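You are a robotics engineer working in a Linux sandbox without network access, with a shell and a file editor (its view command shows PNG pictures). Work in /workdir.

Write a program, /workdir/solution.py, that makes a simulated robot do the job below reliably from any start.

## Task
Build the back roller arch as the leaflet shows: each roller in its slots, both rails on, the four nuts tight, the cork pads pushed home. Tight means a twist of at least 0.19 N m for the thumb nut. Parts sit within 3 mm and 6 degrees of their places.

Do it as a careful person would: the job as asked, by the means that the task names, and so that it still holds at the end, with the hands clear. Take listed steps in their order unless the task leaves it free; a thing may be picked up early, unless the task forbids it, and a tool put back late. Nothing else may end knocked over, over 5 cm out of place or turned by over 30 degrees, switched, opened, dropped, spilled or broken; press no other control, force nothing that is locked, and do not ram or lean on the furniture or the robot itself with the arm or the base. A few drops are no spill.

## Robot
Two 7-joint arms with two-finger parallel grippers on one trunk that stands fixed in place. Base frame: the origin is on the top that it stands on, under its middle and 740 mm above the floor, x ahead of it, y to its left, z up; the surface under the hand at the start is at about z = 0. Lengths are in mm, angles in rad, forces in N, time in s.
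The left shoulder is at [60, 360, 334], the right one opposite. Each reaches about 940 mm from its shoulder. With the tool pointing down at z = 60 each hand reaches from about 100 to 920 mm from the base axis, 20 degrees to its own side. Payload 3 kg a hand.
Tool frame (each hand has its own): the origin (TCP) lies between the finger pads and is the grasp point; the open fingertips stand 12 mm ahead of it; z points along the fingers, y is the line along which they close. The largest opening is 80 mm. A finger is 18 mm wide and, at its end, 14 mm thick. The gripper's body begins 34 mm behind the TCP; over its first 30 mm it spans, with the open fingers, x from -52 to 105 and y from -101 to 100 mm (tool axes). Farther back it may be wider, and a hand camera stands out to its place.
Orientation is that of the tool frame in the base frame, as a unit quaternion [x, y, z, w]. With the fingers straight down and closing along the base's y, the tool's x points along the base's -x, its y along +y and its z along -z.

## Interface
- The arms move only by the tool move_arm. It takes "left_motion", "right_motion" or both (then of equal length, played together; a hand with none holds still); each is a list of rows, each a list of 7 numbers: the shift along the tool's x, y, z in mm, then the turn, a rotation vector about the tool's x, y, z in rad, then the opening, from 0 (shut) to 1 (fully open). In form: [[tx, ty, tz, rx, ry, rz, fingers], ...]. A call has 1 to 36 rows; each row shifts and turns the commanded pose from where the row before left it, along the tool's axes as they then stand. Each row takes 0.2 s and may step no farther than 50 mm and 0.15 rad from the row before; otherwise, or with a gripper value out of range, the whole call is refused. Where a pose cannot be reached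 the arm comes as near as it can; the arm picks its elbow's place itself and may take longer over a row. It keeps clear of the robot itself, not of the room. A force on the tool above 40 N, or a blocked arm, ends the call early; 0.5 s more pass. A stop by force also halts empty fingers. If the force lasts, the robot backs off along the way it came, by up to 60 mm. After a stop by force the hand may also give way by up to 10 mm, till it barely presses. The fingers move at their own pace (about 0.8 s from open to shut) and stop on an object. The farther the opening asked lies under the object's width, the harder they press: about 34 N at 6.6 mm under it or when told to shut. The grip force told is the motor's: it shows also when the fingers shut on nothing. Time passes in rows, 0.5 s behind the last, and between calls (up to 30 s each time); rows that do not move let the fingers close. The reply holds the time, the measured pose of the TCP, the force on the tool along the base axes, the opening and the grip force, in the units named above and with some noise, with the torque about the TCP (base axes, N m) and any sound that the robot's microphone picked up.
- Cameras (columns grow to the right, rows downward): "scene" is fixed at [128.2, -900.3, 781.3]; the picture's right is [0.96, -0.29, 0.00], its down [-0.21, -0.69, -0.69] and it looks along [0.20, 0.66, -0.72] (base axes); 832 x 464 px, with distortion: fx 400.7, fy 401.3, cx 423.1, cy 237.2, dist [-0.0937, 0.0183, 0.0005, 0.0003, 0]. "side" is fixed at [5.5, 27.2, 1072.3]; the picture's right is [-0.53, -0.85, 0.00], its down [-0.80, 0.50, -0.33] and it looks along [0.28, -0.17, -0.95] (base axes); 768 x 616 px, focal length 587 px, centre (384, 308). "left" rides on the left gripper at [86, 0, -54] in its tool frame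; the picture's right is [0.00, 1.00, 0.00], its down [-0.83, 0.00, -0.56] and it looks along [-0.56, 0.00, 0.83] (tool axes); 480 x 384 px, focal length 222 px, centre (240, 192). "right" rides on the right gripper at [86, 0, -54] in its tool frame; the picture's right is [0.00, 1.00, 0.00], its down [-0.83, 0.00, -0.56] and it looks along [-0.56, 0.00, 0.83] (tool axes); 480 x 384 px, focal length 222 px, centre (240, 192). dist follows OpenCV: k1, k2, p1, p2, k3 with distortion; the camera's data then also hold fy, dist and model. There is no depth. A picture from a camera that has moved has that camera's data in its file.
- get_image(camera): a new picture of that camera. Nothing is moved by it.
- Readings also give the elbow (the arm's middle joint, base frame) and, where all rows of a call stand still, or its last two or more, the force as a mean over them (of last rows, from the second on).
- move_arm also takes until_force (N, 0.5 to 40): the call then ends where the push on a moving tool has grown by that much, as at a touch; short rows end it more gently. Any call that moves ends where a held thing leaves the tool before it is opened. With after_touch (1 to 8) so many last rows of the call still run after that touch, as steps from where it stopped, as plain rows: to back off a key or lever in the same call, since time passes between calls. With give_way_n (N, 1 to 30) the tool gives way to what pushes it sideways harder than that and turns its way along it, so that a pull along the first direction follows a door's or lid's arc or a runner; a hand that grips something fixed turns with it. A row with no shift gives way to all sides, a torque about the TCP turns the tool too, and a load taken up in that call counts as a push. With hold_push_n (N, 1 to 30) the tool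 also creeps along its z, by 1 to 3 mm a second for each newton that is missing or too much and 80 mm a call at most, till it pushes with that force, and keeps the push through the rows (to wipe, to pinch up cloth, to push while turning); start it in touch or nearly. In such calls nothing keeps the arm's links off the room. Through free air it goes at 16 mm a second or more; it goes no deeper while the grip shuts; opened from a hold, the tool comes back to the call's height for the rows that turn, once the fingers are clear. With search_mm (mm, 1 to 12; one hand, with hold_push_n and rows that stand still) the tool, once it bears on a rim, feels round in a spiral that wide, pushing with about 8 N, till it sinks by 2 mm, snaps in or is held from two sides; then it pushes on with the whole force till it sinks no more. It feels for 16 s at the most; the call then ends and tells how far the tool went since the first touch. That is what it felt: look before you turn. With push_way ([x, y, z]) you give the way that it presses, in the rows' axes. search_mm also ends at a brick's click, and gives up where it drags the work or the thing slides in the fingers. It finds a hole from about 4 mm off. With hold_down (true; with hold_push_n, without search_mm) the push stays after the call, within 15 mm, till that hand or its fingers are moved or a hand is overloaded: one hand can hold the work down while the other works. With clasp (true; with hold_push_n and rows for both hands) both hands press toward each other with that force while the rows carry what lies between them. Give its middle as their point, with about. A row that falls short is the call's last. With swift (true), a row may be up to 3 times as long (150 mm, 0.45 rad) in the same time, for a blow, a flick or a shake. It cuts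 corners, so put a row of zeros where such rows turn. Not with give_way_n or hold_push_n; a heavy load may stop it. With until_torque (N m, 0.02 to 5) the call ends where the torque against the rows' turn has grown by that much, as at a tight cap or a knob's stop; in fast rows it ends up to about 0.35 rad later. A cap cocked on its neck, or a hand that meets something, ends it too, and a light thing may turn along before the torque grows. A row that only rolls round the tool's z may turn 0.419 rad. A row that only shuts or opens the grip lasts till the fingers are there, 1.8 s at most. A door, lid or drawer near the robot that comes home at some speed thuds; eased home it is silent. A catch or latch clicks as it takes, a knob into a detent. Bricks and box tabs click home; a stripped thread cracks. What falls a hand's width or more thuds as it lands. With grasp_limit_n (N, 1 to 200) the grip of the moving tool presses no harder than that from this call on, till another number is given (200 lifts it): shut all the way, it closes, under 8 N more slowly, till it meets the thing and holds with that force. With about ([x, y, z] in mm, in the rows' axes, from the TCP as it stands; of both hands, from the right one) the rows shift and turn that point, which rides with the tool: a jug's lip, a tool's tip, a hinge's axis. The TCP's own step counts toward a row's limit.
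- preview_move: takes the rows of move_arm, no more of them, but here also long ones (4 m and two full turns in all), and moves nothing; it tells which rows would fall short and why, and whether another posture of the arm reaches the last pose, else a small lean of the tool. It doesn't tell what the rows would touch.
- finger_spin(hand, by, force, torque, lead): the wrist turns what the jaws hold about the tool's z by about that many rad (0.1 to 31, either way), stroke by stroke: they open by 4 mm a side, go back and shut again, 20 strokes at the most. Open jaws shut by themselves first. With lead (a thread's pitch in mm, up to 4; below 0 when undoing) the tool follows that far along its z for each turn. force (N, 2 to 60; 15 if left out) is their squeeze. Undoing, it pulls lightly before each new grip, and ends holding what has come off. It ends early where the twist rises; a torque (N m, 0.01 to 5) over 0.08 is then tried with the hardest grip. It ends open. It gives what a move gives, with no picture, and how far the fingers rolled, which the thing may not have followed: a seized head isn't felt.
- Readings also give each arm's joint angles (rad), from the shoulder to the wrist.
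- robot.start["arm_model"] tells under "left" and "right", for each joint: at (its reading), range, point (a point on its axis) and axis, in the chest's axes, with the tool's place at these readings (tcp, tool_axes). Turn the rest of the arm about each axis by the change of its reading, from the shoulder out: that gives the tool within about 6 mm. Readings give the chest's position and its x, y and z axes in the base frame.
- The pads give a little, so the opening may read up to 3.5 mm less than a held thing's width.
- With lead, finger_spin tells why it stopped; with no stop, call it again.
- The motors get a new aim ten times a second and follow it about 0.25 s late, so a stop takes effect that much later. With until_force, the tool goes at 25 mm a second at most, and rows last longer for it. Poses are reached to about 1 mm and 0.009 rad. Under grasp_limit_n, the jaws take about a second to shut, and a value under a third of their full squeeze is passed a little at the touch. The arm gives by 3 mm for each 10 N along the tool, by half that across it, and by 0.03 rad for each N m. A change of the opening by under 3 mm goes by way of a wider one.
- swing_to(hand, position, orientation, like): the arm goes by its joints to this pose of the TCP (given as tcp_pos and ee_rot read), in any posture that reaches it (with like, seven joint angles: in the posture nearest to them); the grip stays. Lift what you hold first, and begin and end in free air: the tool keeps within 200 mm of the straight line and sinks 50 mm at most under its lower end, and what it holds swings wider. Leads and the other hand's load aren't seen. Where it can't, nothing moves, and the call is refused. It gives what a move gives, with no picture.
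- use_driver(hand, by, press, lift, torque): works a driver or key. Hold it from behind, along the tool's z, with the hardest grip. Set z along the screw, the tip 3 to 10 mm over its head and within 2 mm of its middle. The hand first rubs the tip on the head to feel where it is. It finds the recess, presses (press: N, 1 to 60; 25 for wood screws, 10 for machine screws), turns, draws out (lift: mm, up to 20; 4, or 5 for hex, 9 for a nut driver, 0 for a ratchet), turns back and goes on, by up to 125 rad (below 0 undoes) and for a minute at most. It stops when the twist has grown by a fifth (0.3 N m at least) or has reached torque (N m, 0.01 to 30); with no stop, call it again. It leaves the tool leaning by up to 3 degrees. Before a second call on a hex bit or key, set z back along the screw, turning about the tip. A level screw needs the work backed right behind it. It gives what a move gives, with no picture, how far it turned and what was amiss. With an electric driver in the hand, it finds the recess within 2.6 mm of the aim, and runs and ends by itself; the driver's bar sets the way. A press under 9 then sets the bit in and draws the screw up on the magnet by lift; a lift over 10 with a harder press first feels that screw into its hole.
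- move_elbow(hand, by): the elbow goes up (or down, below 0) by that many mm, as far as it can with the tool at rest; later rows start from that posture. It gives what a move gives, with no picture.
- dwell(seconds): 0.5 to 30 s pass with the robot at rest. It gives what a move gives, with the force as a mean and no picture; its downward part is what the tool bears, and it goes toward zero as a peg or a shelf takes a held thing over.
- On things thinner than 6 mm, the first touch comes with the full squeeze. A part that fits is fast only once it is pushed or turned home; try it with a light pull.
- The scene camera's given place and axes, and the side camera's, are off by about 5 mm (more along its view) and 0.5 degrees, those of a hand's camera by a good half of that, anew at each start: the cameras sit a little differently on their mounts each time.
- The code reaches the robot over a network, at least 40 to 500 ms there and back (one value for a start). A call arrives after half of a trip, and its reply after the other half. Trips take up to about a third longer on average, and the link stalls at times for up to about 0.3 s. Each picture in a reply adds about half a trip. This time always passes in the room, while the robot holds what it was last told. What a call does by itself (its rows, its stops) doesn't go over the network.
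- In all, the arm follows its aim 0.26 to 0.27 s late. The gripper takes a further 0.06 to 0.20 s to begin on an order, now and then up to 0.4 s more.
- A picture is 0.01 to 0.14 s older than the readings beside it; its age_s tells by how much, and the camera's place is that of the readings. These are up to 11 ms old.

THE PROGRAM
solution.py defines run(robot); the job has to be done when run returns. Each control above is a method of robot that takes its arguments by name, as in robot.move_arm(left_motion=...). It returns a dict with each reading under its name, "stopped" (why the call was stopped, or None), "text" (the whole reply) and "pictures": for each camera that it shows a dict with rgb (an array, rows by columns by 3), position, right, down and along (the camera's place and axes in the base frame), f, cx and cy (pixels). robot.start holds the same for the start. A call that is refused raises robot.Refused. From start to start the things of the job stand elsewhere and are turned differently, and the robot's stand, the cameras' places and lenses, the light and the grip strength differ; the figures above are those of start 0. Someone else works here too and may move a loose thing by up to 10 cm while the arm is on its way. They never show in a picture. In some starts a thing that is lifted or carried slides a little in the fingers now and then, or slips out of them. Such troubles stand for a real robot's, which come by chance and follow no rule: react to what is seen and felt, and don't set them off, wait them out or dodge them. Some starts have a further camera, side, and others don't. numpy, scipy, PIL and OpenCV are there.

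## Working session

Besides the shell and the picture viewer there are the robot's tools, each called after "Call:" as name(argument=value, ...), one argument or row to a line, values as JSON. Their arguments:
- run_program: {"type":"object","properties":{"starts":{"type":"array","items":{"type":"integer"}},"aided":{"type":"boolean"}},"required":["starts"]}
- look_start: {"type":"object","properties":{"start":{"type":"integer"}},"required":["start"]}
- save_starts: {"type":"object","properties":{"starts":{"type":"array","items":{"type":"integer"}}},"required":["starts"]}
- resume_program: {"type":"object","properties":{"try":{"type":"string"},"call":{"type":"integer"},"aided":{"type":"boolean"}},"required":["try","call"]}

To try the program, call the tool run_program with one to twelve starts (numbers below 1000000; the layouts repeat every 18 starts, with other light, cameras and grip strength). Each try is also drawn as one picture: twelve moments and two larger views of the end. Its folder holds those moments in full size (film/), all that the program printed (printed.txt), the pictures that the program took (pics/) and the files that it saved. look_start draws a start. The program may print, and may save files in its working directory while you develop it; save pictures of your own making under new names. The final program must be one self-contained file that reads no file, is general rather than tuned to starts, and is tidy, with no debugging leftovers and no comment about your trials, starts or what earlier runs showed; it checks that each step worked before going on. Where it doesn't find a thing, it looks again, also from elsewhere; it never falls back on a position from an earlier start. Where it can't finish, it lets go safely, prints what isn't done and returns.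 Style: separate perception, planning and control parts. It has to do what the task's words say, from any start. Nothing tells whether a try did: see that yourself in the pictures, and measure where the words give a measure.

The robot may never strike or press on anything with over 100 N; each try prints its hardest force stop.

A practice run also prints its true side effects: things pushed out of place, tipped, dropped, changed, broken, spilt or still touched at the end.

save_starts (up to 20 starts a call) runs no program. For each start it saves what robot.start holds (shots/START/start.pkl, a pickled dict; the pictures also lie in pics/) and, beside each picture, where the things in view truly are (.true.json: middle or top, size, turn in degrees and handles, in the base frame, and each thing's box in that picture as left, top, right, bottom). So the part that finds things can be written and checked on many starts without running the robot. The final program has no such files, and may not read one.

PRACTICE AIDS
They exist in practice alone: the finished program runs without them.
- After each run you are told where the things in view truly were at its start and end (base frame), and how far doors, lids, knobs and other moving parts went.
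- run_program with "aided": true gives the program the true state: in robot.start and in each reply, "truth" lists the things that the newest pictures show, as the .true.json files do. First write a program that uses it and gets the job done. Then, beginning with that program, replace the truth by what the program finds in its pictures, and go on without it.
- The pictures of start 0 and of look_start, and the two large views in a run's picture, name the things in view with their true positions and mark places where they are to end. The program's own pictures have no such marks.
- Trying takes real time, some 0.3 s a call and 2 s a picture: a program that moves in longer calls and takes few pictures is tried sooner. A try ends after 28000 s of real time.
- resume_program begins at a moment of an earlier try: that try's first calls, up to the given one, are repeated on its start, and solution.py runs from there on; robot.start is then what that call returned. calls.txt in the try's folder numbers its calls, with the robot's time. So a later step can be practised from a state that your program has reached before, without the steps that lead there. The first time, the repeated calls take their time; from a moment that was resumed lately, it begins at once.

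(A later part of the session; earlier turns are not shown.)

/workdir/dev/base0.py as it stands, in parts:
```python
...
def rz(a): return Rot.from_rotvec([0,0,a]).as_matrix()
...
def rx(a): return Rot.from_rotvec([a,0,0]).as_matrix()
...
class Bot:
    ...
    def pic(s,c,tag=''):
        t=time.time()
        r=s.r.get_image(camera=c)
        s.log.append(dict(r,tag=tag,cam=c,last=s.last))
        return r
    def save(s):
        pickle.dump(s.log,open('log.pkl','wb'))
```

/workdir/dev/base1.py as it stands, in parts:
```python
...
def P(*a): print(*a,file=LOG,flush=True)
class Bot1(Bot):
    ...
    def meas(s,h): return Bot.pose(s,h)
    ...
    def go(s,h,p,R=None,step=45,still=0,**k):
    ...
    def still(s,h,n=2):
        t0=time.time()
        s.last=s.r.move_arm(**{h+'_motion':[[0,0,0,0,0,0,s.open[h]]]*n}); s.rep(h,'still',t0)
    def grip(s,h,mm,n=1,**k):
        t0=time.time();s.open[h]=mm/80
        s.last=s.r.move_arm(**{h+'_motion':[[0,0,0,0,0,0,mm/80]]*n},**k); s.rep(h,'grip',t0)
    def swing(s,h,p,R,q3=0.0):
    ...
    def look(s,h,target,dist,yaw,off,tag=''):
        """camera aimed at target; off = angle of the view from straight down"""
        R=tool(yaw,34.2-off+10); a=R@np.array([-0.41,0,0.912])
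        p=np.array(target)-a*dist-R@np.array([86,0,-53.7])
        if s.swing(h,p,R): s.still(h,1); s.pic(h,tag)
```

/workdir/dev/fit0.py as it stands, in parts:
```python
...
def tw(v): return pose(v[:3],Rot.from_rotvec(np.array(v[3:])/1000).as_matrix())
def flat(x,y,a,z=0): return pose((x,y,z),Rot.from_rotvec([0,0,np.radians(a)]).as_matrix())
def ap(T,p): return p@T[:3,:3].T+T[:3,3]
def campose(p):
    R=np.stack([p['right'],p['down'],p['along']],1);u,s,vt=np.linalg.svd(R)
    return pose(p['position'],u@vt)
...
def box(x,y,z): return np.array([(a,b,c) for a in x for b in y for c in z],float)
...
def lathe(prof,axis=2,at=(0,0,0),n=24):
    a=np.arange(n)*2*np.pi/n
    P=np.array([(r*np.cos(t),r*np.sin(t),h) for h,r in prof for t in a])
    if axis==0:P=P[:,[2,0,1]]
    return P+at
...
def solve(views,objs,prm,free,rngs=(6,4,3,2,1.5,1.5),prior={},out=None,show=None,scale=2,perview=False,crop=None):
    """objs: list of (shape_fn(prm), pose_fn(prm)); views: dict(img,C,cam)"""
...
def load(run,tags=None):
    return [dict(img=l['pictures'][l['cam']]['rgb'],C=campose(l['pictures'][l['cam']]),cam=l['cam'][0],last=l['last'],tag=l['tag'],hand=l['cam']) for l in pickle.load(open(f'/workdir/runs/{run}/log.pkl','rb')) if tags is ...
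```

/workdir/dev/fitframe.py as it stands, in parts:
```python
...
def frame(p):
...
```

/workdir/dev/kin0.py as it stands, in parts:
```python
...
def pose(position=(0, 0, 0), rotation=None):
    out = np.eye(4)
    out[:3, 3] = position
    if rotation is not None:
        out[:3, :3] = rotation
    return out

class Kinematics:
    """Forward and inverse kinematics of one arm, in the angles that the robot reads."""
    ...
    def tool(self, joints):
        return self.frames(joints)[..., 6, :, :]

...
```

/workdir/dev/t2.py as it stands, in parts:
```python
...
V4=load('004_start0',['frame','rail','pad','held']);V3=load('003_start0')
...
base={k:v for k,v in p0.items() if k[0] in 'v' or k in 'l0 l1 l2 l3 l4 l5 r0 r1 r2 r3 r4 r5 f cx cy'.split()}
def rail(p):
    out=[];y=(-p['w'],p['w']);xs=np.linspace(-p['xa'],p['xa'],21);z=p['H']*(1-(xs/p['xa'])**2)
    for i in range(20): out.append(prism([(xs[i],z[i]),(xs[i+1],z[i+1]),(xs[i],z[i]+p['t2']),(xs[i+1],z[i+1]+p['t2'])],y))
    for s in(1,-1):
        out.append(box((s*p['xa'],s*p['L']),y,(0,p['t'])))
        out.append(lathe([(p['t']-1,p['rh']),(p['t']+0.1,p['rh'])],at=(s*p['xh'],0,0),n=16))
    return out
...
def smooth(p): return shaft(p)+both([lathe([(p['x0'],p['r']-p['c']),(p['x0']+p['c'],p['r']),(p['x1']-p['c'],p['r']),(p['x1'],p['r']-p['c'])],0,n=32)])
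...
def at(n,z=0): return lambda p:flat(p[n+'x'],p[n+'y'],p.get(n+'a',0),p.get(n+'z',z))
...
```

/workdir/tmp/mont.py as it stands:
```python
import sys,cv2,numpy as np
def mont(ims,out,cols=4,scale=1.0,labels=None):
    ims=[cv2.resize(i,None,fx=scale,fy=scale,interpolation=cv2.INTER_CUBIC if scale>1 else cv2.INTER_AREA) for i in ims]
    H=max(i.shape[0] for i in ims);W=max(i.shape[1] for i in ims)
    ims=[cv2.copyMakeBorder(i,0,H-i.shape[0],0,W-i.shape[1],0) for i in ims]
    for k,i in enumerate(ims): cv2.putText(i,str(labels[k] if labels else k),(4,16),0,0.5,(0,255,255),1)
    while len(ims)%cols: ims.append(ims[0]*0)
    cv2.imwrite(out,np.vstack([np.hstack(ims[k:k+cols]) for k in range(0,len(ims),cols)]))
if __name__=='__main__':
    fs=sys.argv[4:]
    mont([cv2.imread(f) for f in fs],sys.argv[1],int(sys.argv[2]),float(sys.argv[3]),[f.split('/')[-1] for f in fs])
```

View /workdir/tmp/m.png

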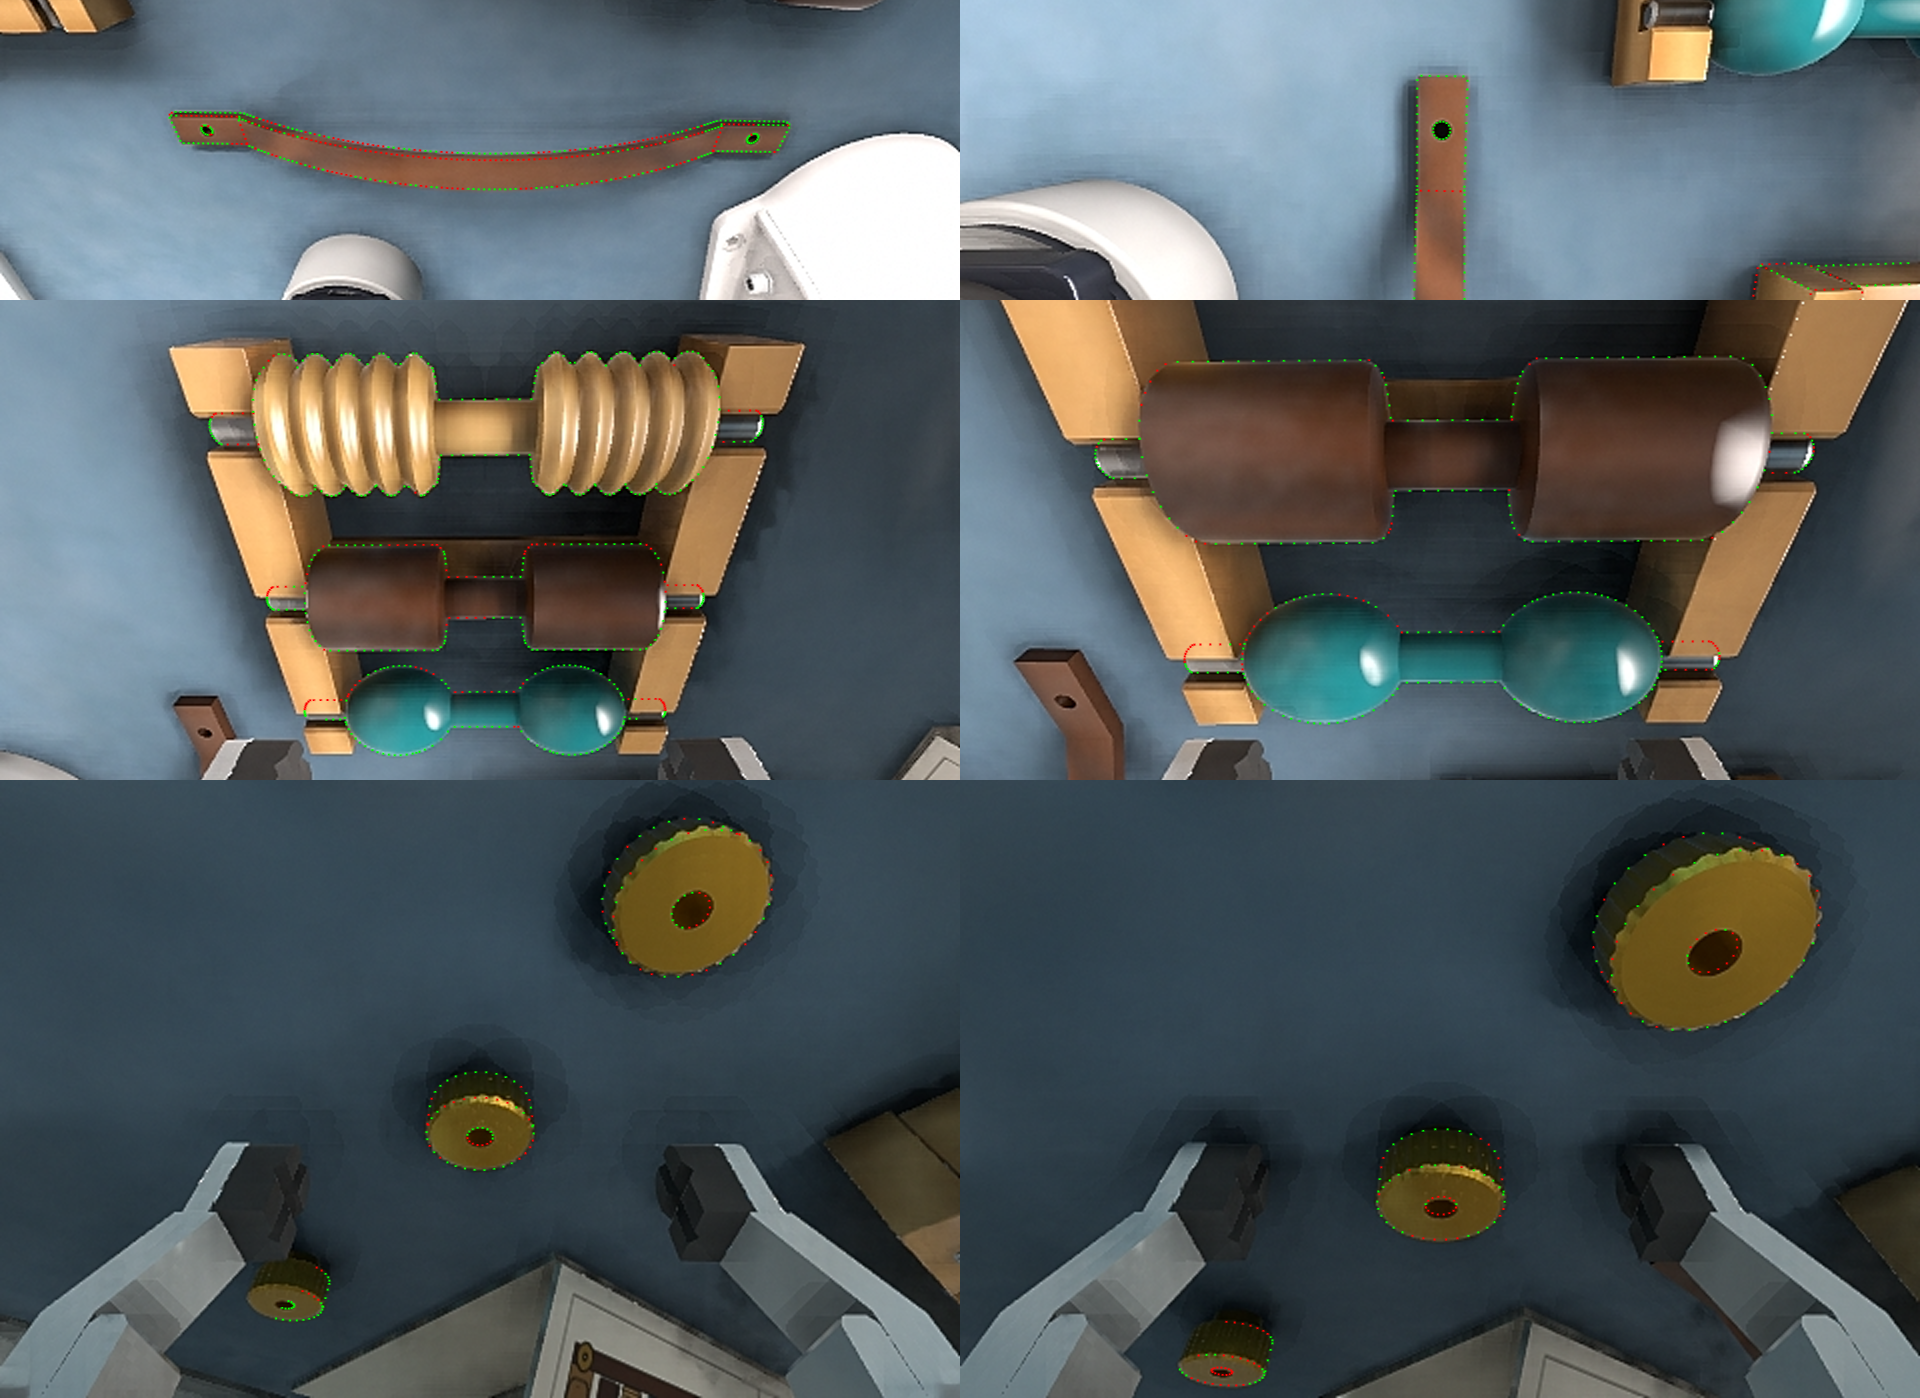

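```bash
cd /workdir/dev; cat > t3.py <<'E'
import sys;mode=sys.argv[1];sys.argv[1]='none'
exec(open('t2.py').read());exec(open('kin0.py').read())
d=pickle.load(open('/workdir/shots/0/start.pkl','rb'))
K={h:Kinematics(d['arm_model'][h],[0,0,334]) for h in('left','right')}
Rc=np.array([[0,-0.8274,-0.5616],[1,0,0],[0,-0.5616,0.8274]]);M=pose([86,0,-53.7],Rc)
for v in V4:
    h=v['hand'];T=v['C']@np.linalg.inv(M)
    if mode in('tcp','tcpq'): T[:3,3]=v['last'][h+'_tcp_pos']
    if mode=='tcpq': T[:3,:3]=Rot.from_quat(v['last'][h+'_ee_rot']).as_matrix()
    if mode=='fk': T=K[h].tool(v['last'][h+'_joint angles'])
    v['C']=T@M
FP=dict(L=185,Lb=184.6,W=75,Wi=57,h0=28,xa=145,H=73,b4=0,pitch=40,s=4.4,c=1.7,cz=3,d0=63,d1=59.6,d2=49.3,d3=32.2,xb=148,hb=25,xs=166,ys=66,rs=3,hs=49,xp=167,yp=26,rp=3.5,hp=36,zb=3)
def fr2(p):
    o=frame(dict(FP,**{k[1:]:v for k,v in p.items() if k[0]=='F'}))
    for q in o: q[q[:,2]==0,2]=p['z0']
    return o
RP=dict(w=9,xa=145,H=45,t=6,t2=6,L=185,xh=166,rh=3.3)
SM=smooth(dict(ra=4,La=74,rw=7,x0=14,x1=56,r=18,c=2))
q=dict(x=348,y=-169.5,a=-88.28,z0=0.8,Fh0=28,FH=73,Fhb=25,Fzb=3,Fhs=49,Fhp=36,RH=45,Rt=6,Rt2=6,Ax=133.2,Ay=-97.8,Aa=-91.1,Bx=465,By=-179.6,Ba=-89.94,Dx=228.4,Dy=-223.8,Da=85.3,**{k:v for k,v in base.items() if k[0] in 'lr'})
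ob=[(fr2,lambda p:flat(p['x'],p['y'],p['a'])),(lambda p:SM,at('D',18))]
rl=lambda p:rail(dict(RP,**{k[1:]:v for k,v in p.items() if k[0]=='R'}))
ob+=[(rl,at('A')),(rl,at('B'))]
solve(V4[:18],ob,q,list(q),(2,1.5,1.5))
pv=[f'v{i}_{k}' for i in range(18) for k in range(3)]
solve(V4[:18],ob,q,pv,(1.5,),prior={k:(0,1.0) for k in pv})
print(mode,np.array([q[k] for k in pv]).reshape(-1,3).std(0),np.abs([q[k] for k in pv]).max().round(2))
pickle.dump(q,open(f'/workdir/tmp/p_{mode}.pkl','wb'))
E
export OMP_NUM_THREADS=1 OPENBLAS_NUM_THREADS=1; (python3 t3.py cam; python3 t3.py tcp) > ../tmp/a.txt & (python3 t3.py tcpq; python3 t3.py fk) > ../tmp/b.txt; wait; cat ../tmp/a.txt ../tmp/b.txt
```

```text
n 32969 med 0.151 x=348.01 y=-169.31 a=-88.29 z0=1.91 Fh0=29.23 FH=74.29 Fhb=25.63 Fzb=4.13 Fhs=49.61 Fhp=36.89 RH=45.10 Rt=6.41 Rt2=7.05 Ax=133.18 Ay=-97.46 Aa=-91.10 Bx=464.91 By=-179.21 Ba=-89.94 Dx=228.23 Dy=-223.51 Da=85.24 l0=-0.47 l1=-0.50 l2=3.61 l3=-4.04 l4=-4.13 l5=4.03 r0=-0.90 r1=0.39 r2=3.48 r3=-0.98 r4=3.78 r5=-3.92
n 33046 med 0.129 
cam [0.13 0.13 0.1 ] 0.29
n 32960 med 0.147 x=348.08 y=-169.76 a=-88.30 z0=2.35 Fh0=29.61 FH=74.64 Fhb=25.86 Fzb=4.39 Fhs=49.94 Fhp=37.01 RH=45.34 Rt=6.67 Rt2=7.18 Ax=133.30 Ay=-97.93 Aa=-91.14 Bx=464.95 By=-179.69 Ba=-89.96 Dx=228.17 Dy=-224.02 Da=85.23 l0=-0.52 l1=-0.35 l2=3.37 l3=-3.58 l4=-3.94 l5=4.03 r0=-1.19 r1=1.01 r2=3.16 r3=0.00 r4=4.19 r5=-3.52
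n 33034 med 0.133 
tcp [0.11 0.1  0.1 ] 0.25
n 33003 med 0.183 x=348.10 y=-169.79 a=-88.29 z0=2.11 Fh0=29.39 FH=74.48 Fhb=25.62 Fzb=4.17 Fhs=49.68 Fhp=36.66 RH=45.13 Rt=6.46 Rt2=7.06 Ax=133.37 Ay=-98.02 Aa=-91.16 Bx=465.03 By=-179.71 Ba=-89.95 Dx=228.20 Dy=-224.03 Da=85.27 l0=-0.43 l1=-0.40 l2=3.57 l3=-4.21 l4=-4.26 l5=4.60 r0=-1.11 r1=0.96 r2=3.33 r3=-0.68 r4=4.14 r5=-3.65
n 33081 med 0.142 
tcpq [0.2  0.25 0.14] 0.68
n 32813 med 0.209 x=348.14 y=-169.96 a=-88.36 z0=1.72 Fh0=28.94 FH=73.97 Fhb=25.42 Fzb=4.00 Fhs=49.27 Fhp=36.27 RH=44.93 Rt=6.32 Rt2=7.04 Ax=133.49 Ay=-98.20 Aa=-91.18 Bx=464.96 By=-180.05 Ba=-90.00 Dx=228.47 Dy=-223.98 Da=85.21 l0=-0.72 l1=-0.84 l2=4.18 l3=-6.30 l4=-3.63 l5=4.76 r0=-1.50 r1=1.35 r2=3.49 r3=-0.29 r4=4.14 r5=-2.30
n 32898 med 0.142 
fk [0.25 0.39 0.32] 0.81
```

```bash
cd /workdir/dev; cat >> fit0.py <<'E'
Rc=np.array([[0,-0.8274,-0.5616],[1,0,0],[0,-0.5616,0.8274]]);MOUNT=pose([86,0,-53.7],Rc)
def load2(run,tags=None):
    V=load(run,tags)
    for v in V:
        T=v['C']@np.linalg.inv(MOUNT);T[:3,3]=v['last'][v['hand']+'_tcp_pos'];v['C']=T@MOUNT;v['T']=T
    return V
def he(): return {k:v for k,v in pickle.load(open('/workdir/tmp/p_tcp.pkl','rb')).items() if k[0] in 'lr'}
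def tri(obs):
    H=he();A=0;b=0
    for v,uv in obs:
        C=v['C']@tw([H[v['cam']+str(k)] for k in range(6)]);d=C[:3,:3]@[(uv[0]-239.5)/222.4,(uv[1]-191.5)/222.4,1];d/=np.linalg.norm(d)
        N=np.eye(3)-np.outer(d,d);A=A+N;b=b+N@C[:3,3]
    return np.linalg.solve(A,b)
def onz(v,uv,z):
    H=he();C=v['C']@tw([H[v['cam']+str(k)] for k in range(6)]);d=C[:3,:3]@[(uv[0]-239.5)/222.4,(uv[1]-191.5)/222.4,1]
    return C[:3,3]+d*(z-C[2,3])/d[2]
E
cat > t4.py <<'E'
from fit0 import *
V4=load2('004_start0');V3=load2('003_start0')
def at(n,z=0): return lambda p:flat(p[n+'x'],p[n+'y'],p.get(n+'a',0),p.get(n+'z',z))
def pad(p):
    v=lathe([(s*x,r) for s in(1,-1) for x,r in[(p['x1'],p['r1']),(p['x2'],p['r2']),(p['x3'],p['r3'])]],0,n=32)
    v[:,2]=np.maximum(v[:,2]*p['k']+p['zc'],0)
    return [v]
q=dict(x1=25,r1=17,x2=41,r2=15,x3=46,r3=10,k=0.85,zc=13,Ax=347,Ay=288,Aa=-4,Bx=449,By=217,Ba=-64)
VV=[V3[k] for k in(1,2,4,6,7,8)]+[V4[18]]
solve(VV,[(pad,at('A')),(pad,at('B'))],dict(he(),**q),list(q),(5,4,3,2,2,1.5,1.5),out='/workdir/tmp/m1.png',show=[4,5])
def rack(p):
    o=[]
    for s in(1,-1):
        y=(s*p['Wi'],s*p['W']);e=[-p['L'],-56-p['s'],-56+p['s'],-p['s'],p['s'],56-p['s'],56+p['s'],p['L']]
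        for k in range(7): o.append(box(y,e[k:k+2],(0,20 if k%2 else p['H'])))
    return o+[box((-p['Wi'],p['Wi']),(-p['b'],p['b']),(0,p['hb']))]
RL=[lathe([(s*14,18),(s*56,18)],0,(0,y,24)) for s in(1,-1) for y in(-56,0,56)]
q=dict(Wi=58,W=74,L=75,s=5.5,H=30,b=15,hb=4,Ax=274.8,Ay=159.4,Aa=0.1)
solve(V3[0:7]+[V4[8],V4[9]],[(rack,at('A'))],dict(he(),**q),list(q),(5,4,3,2,2,1.5,1.5),out='/workdir/tmp/m2.png',show=[3,6])
print('leaf bottom corners',onz(V4[7],(117,226),0),onz(V4[8],(220,322),0),onz(V4[7],(69,218),0),onz(V3[12],(194,293),0))
mont([V4[k]['img'][...,::-1] for k in(0,3,4,5,9,11,13,20)],'/workdir/tmp/m3.png',4,1,labels=(0,3,4,5,9,11,13,20))
cv2.imwrite('../tmp/m.png',np.vstack([cv2.imread('../tmp/m1.png')[250:600],cv2.imread('../tmp/m2.png')[100:560]]))
E
python3 t4.py
```

```text
n 782 med 0.193 x1=28.01 r1=17.32 x2=40.36 r2=15.57 x3=45.71 r3=11.16 k=0.86 zc=16.86 Ax=346.26 Ay=287.78 Aa=-3.71 Bx=448.52 By=217.54 Ba=-63.80
n 3277 med 0.24 Wi=57.08 W=74.95 L=75.89 s=5.78 H=30.68 b=13.34 hb=5.40 Ax=275.10 Ay=159.33 Aa=0.06
leaf bottom corners [ 496.16 -315.92    0.  ] [501.43  62.78   0.  ] [ 525.15 -357.18    0.  ] [ 528.55 -357.14    0.  ]
```

View /workdir/tmp/m.png

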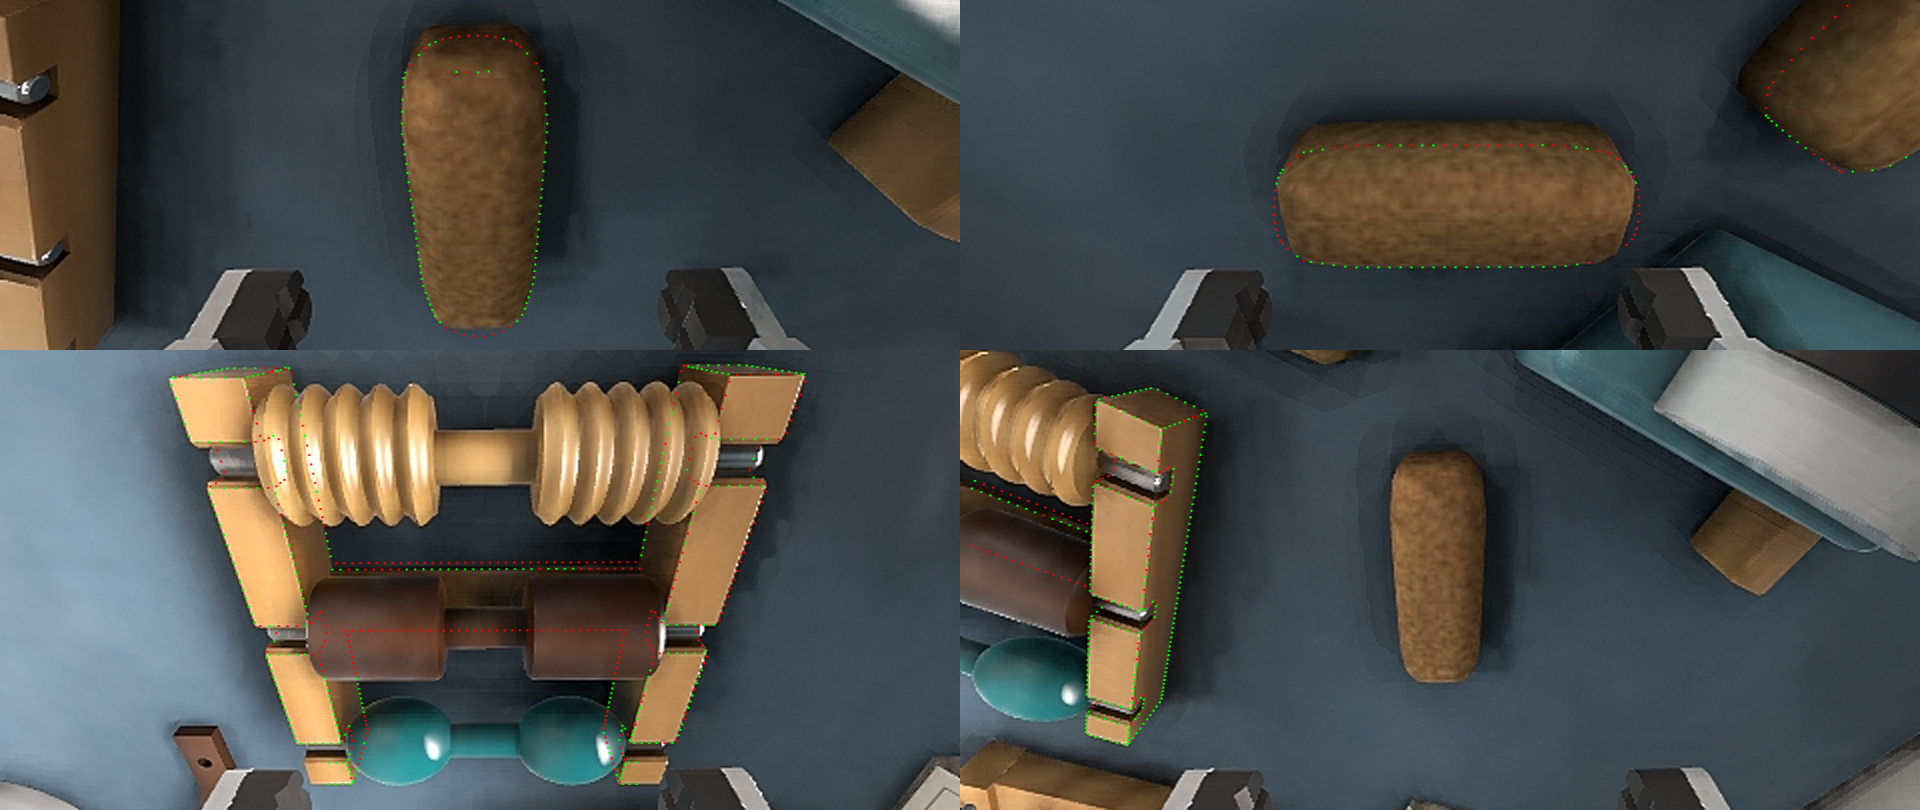

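```bash
cd /workdir/dev; cat > t5.py <<'E'
from fit0 import *
V4=load2('004_start0');V3=load2('003_start0')
d=pickle.load(open('/workdir/shots/0/start.pkl','rb'))
S=[dict(img=d['pictures'][c]['rgb'],C=campose(d['pictures'][c]),cam=c[0]) for c in('left','right')]
def leaf(p): return [ap(pose((0,0,p['z0']),Rot.from_rotvec([0,np.radians(p['lean']),0]).as_matrix()),box((0,2),(-p['w'],p['w']),(0,p['h'])))]
for lean in(20,25,30,35):
    n=np.array([np.cos(np.radians(lean))*np.cos(.057),np.cos(np.radians(lean))*np.sin(.057),-np.sin(np.radians(lean))]);c=S[0]['C'][:3,3];g=onz(S[0],(460,301),0)
    print(lean,c+(g-c)*((np.array([513,-147,0])-c)@n)/((g-c)@n))
q=dict(x=513,y=-147,a=3.3,lean=30,w=210,h=297,z0=2)
solve(V4[:16]+S+V3[:1],[(leaf,lambda p:flat(p['x'],p['y'],p['a']))],dict(he(),**q),list(q),(12,8,5,4,3,2,2,1.5,1.5),out='/workdir/tmp/m.png',show=[16,17],scale=1)
E
python3 t5.py; cd ..; cat >> dev/base1.py <<'E'
    def exact(s,h):
        """pose from a picture's camera axes and the TCP reading"""
        return s.meas(h)
    def fine(s,h,p,R=None,n=2):
        p=np.array(p,float); R=s.cmd[h][1] if R is None else R
        s.go(h,p,R,still=2)
        for i in range(n):
            q,Q=s.meas(h); c,C=s.cmd[h]
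            if np.abs(q-p).max()<0.3 and Rot.from_matrix(Q@R.T).magnitude()<0.003: break
            s.go(h,c+p-q,R@Q.T@C,still=2)
        c,C=s.cmd[h]; s.cmd[h]=(p,R)
    def say(s):
        P('   SAY',[l for l in s.last['text'].split('\n') if not l.startswith(('left_','right_','chest','t:'))])
E
cat dev/base0.py dev/kin0.py dev/base1.py - > solution.py <<'E'

def run(robot):
    b=Bot1(robot)
    FT=pose((348.08,-169.76,0),rz(np.radians(-88.30)))
    def F(x,y,z): return FT[:3,:3]@[x,y,z]+FT[:3,3]
    b.swing('left',[346.6,287.8,120],tool(-3.7,0)); b.grip('left',50)
    b.fine('left',[346.6,287.8,40]); b.go('left',[346.6,287.8,5],step=3,until_force=3); b.say(); b.still('left')
    b.fine('left',[346.6,287.8,12.5],tool(-3.7,0)); b.grip('left',0); b.pic('left','held')
    b.go('left',[347,288,150]); b.still('left');b.pic('left','held')
    b.swing('left',[380,-40,300],tool(0,0))
    b.look('right',[380,-40,295],170,90,90,'padside')
    b.swing('left',[380,-40,300],tool(-90,0)); b.still('left'); b.pic('right','padside')
    b.swing('left',[380,-40,300],rx(np.radians(-50))@tool(0,0)); b.still('left'); b.pic('right','padside')
    b.swing('left',[380,60,300],tool(0,0))
    b.swing('right',[420,-430,300],tool(0,0))
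    b.swing('left',F(-167,0,120),tool(1.7,0))
    b.fine('left',F(-167,0,55)); b.pic('left','padhover')
    b.go('left',F(-167,0,30),step=1.5,until_force=4); b.say(); b.still('left')
    for i in range(12):
        b.go('left',b.cmd['left'][0]-[0,0,1.5],still=2); b.say()
        if b.last['left_force'][2]>30: break
    b.pic('left','padon'); b.grip('left',50); b.go('left',F(-167,0,120)); b.pic('left','padon')
    b.swing('left',[274.8,215.2,120],tool(0.1,0),0.7); b.grip('left',30)
    b.fine('left',[274.8,215.2,60]);b.pic('left','roll')
    b.fine('left',[274.8,215.2,24]);b.grip('left',0);b.go('left',[274.8,215.2,130]);b.pic('left','held')
    b.swing('left',F(-80,0,130),tool(1.7,0)); b.fine('left',F(-80,0,85)); b.pic('left','rollhover')
    b.go('left',F(-80,0,52),step=2,until_force=3); b.still('left'); b.grip('left',20); b.go('left',F(-80,0,130),step=20); b.pic('left','rollon')
    b.swing('left',[380,80,300],tool(0,0))
    b.swing('right',[487.1,-431.8,100],tool(45,0)); b.grip('right',45)
    b.fine('right',[487.1,-431.8,13]); b.grip('right',0); b.pic('right','held'); b.go('right',[487.1,-431.8,150])
    b.swing('right',[380,-200,300],tool(90,0))
    b.look('left',[380,-200,295],160,-90,90,'nutside')
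    b.swing('right',[380,-200,300],rx(np.radians(40))@tool(90,0)); b.still('right'); b.pic('left','nutside')
    b.save()
E
```

```text
20 [608.69  30.23 290.21]
25 [631.2  52.9 277.5]
30 [653.5   75.35 264.9 ]
35 [675.93  97.92 252.24]
n 2675 med 0.128 x=510.44 y=-145.98 a=2.65 lean=29.87 w=210.17 h=293.65 z0=5.03
```

Call:
run_program(
  starts=[0],
  aided=true,
)

```text
start 0: the program ran to its end; ended at 98 s after 86 calls; force stops 0; side effects: ra nut11 is still touched; picture: runs/005_start0/film.png
truly, at the start (base frame, mm): arch frame middle [348.0, -170.0, 37.0], turned -88.0 degrees; smooth roller middle [275.0, 159.0, 24.0], turned -90.0 degrees; ridged roller middle [275.0, 215.0, 24.0], turned -90.0 degrees; ball roller middle [275.0, -463.0, 24.0], turned -94.0 degrees; ridged roller middle [272.0, -518.0, 24.0], turned -94.0 degrees; ball roller middle [275.0, 103.0, 24.0], turned -90.0 degrees; ridged roller middle [265.0, -630.0, 24.0], turned -94.0 degrees; smooth roller middle [228.0, -224.0, 18.0], turned 175.0 degrees; curved rail middle [134.0, -98.0, 26.0], turned -91.0 degrees; cork pad middle [347.0, 288.0, 14.0], turned 86.0 degrees; curved rail middle [465.0, -180.0, 26.0], turned -90.0 degrees; cork pad middle [449.0, 217.0, 14.0], turned 26.0 degrees; thumb nut middle [421.0, -448.0, 8.0], turned 95.0 degrees; thumb nut middle [433.0, -521.0, 8.0], turned 73.0 degrees; thumb nut middle [598.0, -417.0, 8.0], turned -152.0 degrees; thumb nut middle [487.0, -432.0, 8.0], turned -139.0 degrees
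truly, at the end (base frame, mm): arch frame middle [348.0, -170.0, 37.0], turned -88.0 degrees; smooth roller middle [275.0, 160.0, 24.0], turned -90.0 degrees; ridged roller middle [331.0, 33.0, 18.0], turned -88.0 degrees; ball roller middle [275.0, -463.0, 24.0], turned -94.0 degrees; ridged roller middle [272.0, -518.0, 24.0], turned -94.0 degrees; ball roller middle [275.0, 103.0, 24.0], turned -90.0 degrees; ridged roller middle [265.0, -630.0, 24.0], turned -94.0 degrees; smooth roller middle [228.0, -224.0, 18.0], turned 175.0 degrees; curved rail middle [134.0, -98.0, 26.0], turned -91.0 degrees; cork pad middle [365.0, 68.0, 17.0], turned -88.0 degrees; curved rail middle [465.0, -180.0, 26.0], turned -90.0 degrees; cork pad middle [449.0, 217.0, 14.0], turned 26.0 degrees; thumb nut middle [421.0, -448.0, 8.0], turned 95.0 degrees; thumb nut middle [433.0, -521.0, 8.0], turned 73.0 degrees; thumb nut middle [598.0, -417.0, 8.0], turned -152.0 degrees; thumb nut middle [380.0, -198.0, 296.0], turned -95.0 degrees
```

```bash
cd /workdir; R=$(ls -d runs/* | tail -1); cat $R/log.txt | sed 's/ M \[[^]]*\]//; s/  */ /g; s/.left joints allow[^]]*]//' | grep -v -e want -e 'SAY \["\]' | cut -c1-200 | head -70; python3 tmp/mont.py tmp/m.png 4 1 $(ls $R/pics/*.png | grep -v 000_ )
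```

```text
swing l t 5.2 [346.6 287.8 120. ] err [-0.4 0.3 -0.3] [ 2. -4. -1.] F [0.3, -0.2, 0.5] gap 80.0 1.3 
grip l t 6.2 [346.6 287.8 120. ] err [-0.5 0.4 -0.3] [ 2. -4. -1.] F [-0.2, -0.9, 0.3] gap 49.7 0.6 
go l t 7.6 [346.6 287.8 40. ] err [ 1.1 -0.1 0.2] [-2. 0. 1.] F [-0.6, 0.1, -0.2] gap 49.7 0.3 
go l t 8.8 [345.5 287.9 39.8] err [1. 0.4 0.4] [-4. 0. 1.] F [0.3, 0.6, 1.1] gap 49.7 0.3 
go l t 9.9 [345.6 287.4 39.6] err [0.1 0.2 0.6] [-6. 0. 2.] F [-0.8, 0.7, 0.7] gap 49.7 0.3 
go l t 12.8 [346.6 287.8 5. ] err [-1.3 0.3 7.5] [ 4. -2. 1.] F [0.2, 0.3, 1.8] gap 49.7 0.7 stopped in row 11 (left hand): the force on the tool changed by as much as was asked; the commanded pose no
 SAY [", "stopped in row 11 (left hand): the force on the tool changed by as much as was asked; the commanded pose now lies on the row's line, as far along as the tool got"]
still l t 13.7 [345.3 288.1 12.5] err [0. 0. 0.] [ 2. -0. 0.] F [-0.2, 0.4, -0.1] gap 49.7 0.5 
go l t 14.9 [346.6 287.8 12.5] err [-0.1 0.1 -0.1] [-4. 0. 1.] F [-0.4, -0.5, -0.7] gap 49.7 0.3 
go l t 16.1 [346.7 287.7 12.6] err [ 0.5 -0. -0.1] [-0. -2. 1.] F [0.9, 0.6, 0.1] gap 49.7 0.3 
go l t 17.3 [346.1 287.8 12.6] err [-0.3 -0.8 -0. ] [ 4. -4. 2.] F [-0.4, -0.5, 0.5] gap 49.7 0.3 
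grip l t 18.8 [346.6 287.8 12.5] err [-0.7 -0.5 0.1] [-4. 2. 1.] F [-0.8, 0.0, 0.1] gap 33.4 0.7 
go l t 20.3 [347. 288. 150.] err [-3. 1. -1.4] [ 0. 4. -3.] F [0.6, 0.6, -0.6] gap 33.4 1.0 
still l t 21.3 [347. 288. 150.] err [-2.9 0.7 -1.2] [ 0. 4. -3.] F [0.1, 0.7, 0.4] gap 33.4 0.5 
REFUSED [380. -40. 300.] [ 0.835 -0.069 0.061 2.238 0.005 0.973 0.892] it found no way there; nothing moved
swing r t 23.9 [ 380. -101.3 377.3] err [-0.3 -0.2 -0. ] [ 0. -6. 0.] F [0.0, 0.5, 0.8] gap 80.0 1.6 
still r t 24.7 [ 380. -101.3 377.3] err [ 0. -0.4 0.1] [ 2. -3. 0.] F [-0.1, 0.1, -0.1] gap 80.0 0.8 
REFUSED [380. -40. 300.] [ 0.847 -0.069 0.048 2.238 0.004 0.973 -0.678] it found no way there; nothing moved
still l t 25.9 [347. 288. 150.] err [-2.8 0.6 -1.2] [ 0. 4. -3.] F [-0.1, -0.3, -0.7] gap 33.4 0.5 
REFUSED [380. -40. 300.] [ 0.713 -0.204 0.114 2.53 1.435 0.57 -0.358] it found no way there; nothing moved
still l t 27.1 [347. 288. 150.] err [-2.8 0.6 -1.2] [ 0. 4. -3.] F [0.2, -0.4, 0.3] gap 33.4 0.5 
REFUSED [380. 60. 300.] [ 0.674 -0.29 0.077 2.472 0.027 0.958 0.732] it found no way there; nothing moved
swing r t 30.0 [ 420. -430. 300.] err [-0.3 0.3 0. ] [ 4. -2. 0.] F [-0.3, -0.1, 0.0] gap 80.0 1.9 
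REFUSED [343.126 -2.834 120. ] [ 0.801 0.148 0.103 2.535 -0.034 0.46 0.962] it found no way there; nothing moved
go l t 32.1 [343.1 -2.8 55. ] err [-0.8 33. 7.5] [-8. -6. -1.] F [-0.3, -0.2, -0.2] gap 33.4 1.5 
go l t 32.9 [344. -35.9 47.5] err [-2.2 55.8 11.2] [-21. -15. -5.] F [0.1, 0.5, -0.7] gap 33.4 0.5 
go l t 33.6 [345.3 -58.6 43.8] err [-3.8 73.8 14.1] [-33. -25. -6.] F [-0.7, 0.2, 0.1] gap 33.4 0.5 
go l t 35.9 [343.1 -2.8 30. ] err [-1.1 17. 19.6] [-12. -8. -1.] F [-0.1, 0.2, 0.4] gap 33.4 1.3 stopped in row 8 (left hand): the force on the tool changed by as much as was asked; the commanded pose
 SAY [", "stopped in row 8 (left hand): the force on the tool changed by as much as was asked; the commanded pose now lies on the row's line, as far along as the tool got"]
still l t 36.8 [342. 14.2 49.6] err [ 1. -0.3 0.2] [ 2. -0. -2.] F [0.3, 0.3, 0.5] gap 33.4 0.9 
go l t 38.0 [342. 14.2 48.1] err [ 1. -0.3 1.6] [ 0. 2. -2.] F [0.0, 0.0, 2.3] gap 33.4 0.7 
go l t 39.2 [342. 14.2 46.6] err [ 1. -0.3 3. ] [-4. 2. -2.] F [1.0, 1.0, 7.4] gap 33.4 0.8 
go l t 40.4 [342. 14.2 45.1] err [ 1.1 -0.3 4.3] [-6. 2. -2.] F [-1.2, 0.1, 9.4] gap 33.4 0.8 
go l t 41.6 [342. 14.2 43.6] err [ 1.2 -0.4 5.8] [-6. 0. -2.] F [-0.6, 2.5, 14.7] gap 33.4 0.9 
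go l t 42.8 [342. 14.2 42.1] err [ 1.2 -0.4 7.2] [-6. 0. -2.] F [-0.7, 2.2, 17.4] gap 33.4 1.1 
go l t 44.0 [342. 14.2 40.6] err [ 1.2 -0.2 8.3] [-10. -4. -2.] F [-1.4, 1.0, 20.9] gap 33.4 0.8 
go l t 45.1 [342. 14.2 39.1] err [ 1.3 -0.1 9.6] [-12. -4. -2.] F [-2.3, 1.4, 23.2] gap 33.4 0.8 
go l t 46.3 [342. 14.2 37.6] err [ 1.4 -0.1 10.8] [-12. -6. -2.] F [-2.4, 1.4, 26.8] gap 33.3 0.8 
go l t 47.5 [342. 14.2 36.1] err [ 1.4 -0.1 11.6] [-10. -6. -2.] F [-2.4, 5.1, 30.0] gap 33.6 0.8 
go l t 48.7 [342. 14.2 34.6] err [ 1.4 0. 11.9] [-10. -8. 0.] F [-1.7, 4.9, 29.0] gap 33.7 1.0 
go l t 49.9 [342. 14.2 33.1] err [ 1.7 0.2 11.5] [-10. -8. 0.] F [-2.2, 4.8, 29.9] gap 34.7 0.6 
go l t 51.1 [342. 14.2 31.6] err [ 1.9 0.6 11.8] [-12. -8. 0.] F [-2.9, 5.7, 29.2] gap 35.0 0.6 
grip l t 53.1 [342. 14.2 31.6] err [ 2.1 0.6 11.9] [-12. -8. 0.] F [0.3, 0.7, -1.2] gap 49.9 0.9 
go l t 54.1 [343.1 -2.8 120. ] err [ -1.3 13.3 -59.8] [-12. -8. 0.] F [-0.2, 1.3, 1.0] gap 50.2 0.7 
swing l t 56.9 [274.8 215.2 120. ] err [-0.3 0.5 -0.2] [-4. -4. -2.] F [0.5, -0.7, 0.0] gap 50.0 0.8 
grip l t 57.9 [274.8 215.2 120. ] err [-0.3 0.4 -0.3] [-4. -4. -2.] F [0.3, -0.8, -0.1] gap 29.8 0.3 
go l t 59.3 [274.8 215.2 60. ] err [ 1.4 0.5 -1.8] [2. 4. 2.] F [0.6, 1.0, -0.4] gap 29.8 0.4 
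go l t 60.4 [273.4 214.7 61.8] err [ 1.2 0.4 -1.2] [ 2. -2. 5.] F [-0.3, -0.5, -0.8] gap 29.8 0.6 
go l t 61.6 [273.6 214.8 61.2] err [ 1.1 0.3 -0.6] [ 4. 2. -3.] F [-0.7, -0.7, -0.5] gap 29.8 0.3 
go l t 63.1 [274.8 215.2 24. ] err [-2.7 0.1 0.1] [-4. 2. -4.] F [0.2, -0.9, -0.2] gap 29.8 0.4 
go l t 64.2 [277.5 215.1 23.9] err [-2.6 0.2 0.1] [ 2. 0. -7.] F [0.3, 0.0, -0.6] gap 29.8 0.3 
go l t 65.4 [277.4 215. 23.9] err [-2.4 0.4 0.1] [-2. -0. -3.] F [0.1, 0.5, 0.3] gap 29.8 0.3 
grip l t 66.6 [274.8 215.2 24. ] err [0.2 0.2 0. ] [-4. 2. 4.] F [-0.2, 0.5, 0.1] gap 12.8 0.7 
go l t 67.9 [274.8 215.2 130. ] err [2.2 1.4 1.3] [-4. 2. 4.] F [-0.6, -0.1, -2.0] gap 12.8 0.6 
REFUSED [345.707 -89.795 130. ] [ 0.897 0.283 0.104 2.286 -0.054 0.575 1.072] it found no way there; nothing moved
go l t 69.7 [345.7 -89.8 85. ] err [-35. 153.6 22.1] [-8. -8. 6.] F [0.8, 0.7, 0.0] gap 13.0 0.8 
go l t 70.5 [ 380.7 -243.4 62.9] err [-68.1 297.9 41.8] [-26. -14. 13.] F [-0.3, -0.5, -0.5] gap 13.1 0.4 
go l t 71.3 [ 413.8 -387.7 43.2] err [-99.8 430.7 58.1] [-46. -28. 11.] F [-0.5, -0.6, -0.6] gap 13.1 0.6 
go l t 75.4 [345.7 -89.8 52. ] err [-29.7 133.2 17.7] [-20. -14. -2.] F [0.3, 0.0, -1.5] gap 13.1 1.5 
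still l t 76.4 [345.7 -89.8 52. ] err [-29.8 133.3 17.4] [-20. -14. -2.] F [0.1, 0.0, -0.7] gap 13.1 0.4 
grip l t 77.4 [345.7 -89.8 52. ] err [-29.8 133.3 17.4] [-20. -14. -2.] F [-0.4, 0.1, -0.2] gap 20.1 0.7 
go l t 78.6 [345.7 -89.8 130. ] err [-31.3 135.4 -22.9] [-30. -22. -2.] F [-0.4, 0.3, -0.2] gap 20.1 0.4 
swing l t 83.6 [380. 80. 300.] err [-0.1 -0.1 0.4] [0. 4. 2.] F [0.8, 0.0, -0.3] gap 20.1 1.2 
swing r t 85.5 [ 487.1 -431.8 100. ] err [-0.1 -0.2 0. ] [-4. 5. 3.] F [-1.0, -0.6, -0.2] gap 80.0 0.8 
grip r t 86.7 [ 487.1 -431.8 100. ] err [-0.1 -0.4 0.1] [-3. 1. 0.] F [-0.4, -0.1, -0.2] gap 45.2 0.3 
go r t 88.1 [ 487.1 -431.8 13. ] err [1.3 1.3 0.3] [-3. 1. 0.] F [-0.1, 0.1, 1.0] gap 45.2 0.4 
go r t 89.2 [ 485.8 -433.1 12.7] err [1.1 0.4 0.7] [2. 1. 3.] F [0.0, -0.1, 0.7] gap 45.2 0.3 
go r t 90.4 [ 486. -432.2 12.3] err [1.2 0.8 0.1] [-2. 4. -5.] F [0.4, 0.1, -0.2] gap 45.2 0.6 
grip r t 91.6 [ 487.1 -431.8 13. ] err [ 0.1 0.4 -0.6] [-3. 3. -8.] F [-0.4, -1.1, 0.8] gap 25.4 0.4 
go r t 93.2 [ 487.1 -431.8 150. ] err [-0.3 0.5 -1.8] [-2. 4. -8.] F [-0.2, -1.0, -0.4] gap 25.4 0.7 
```

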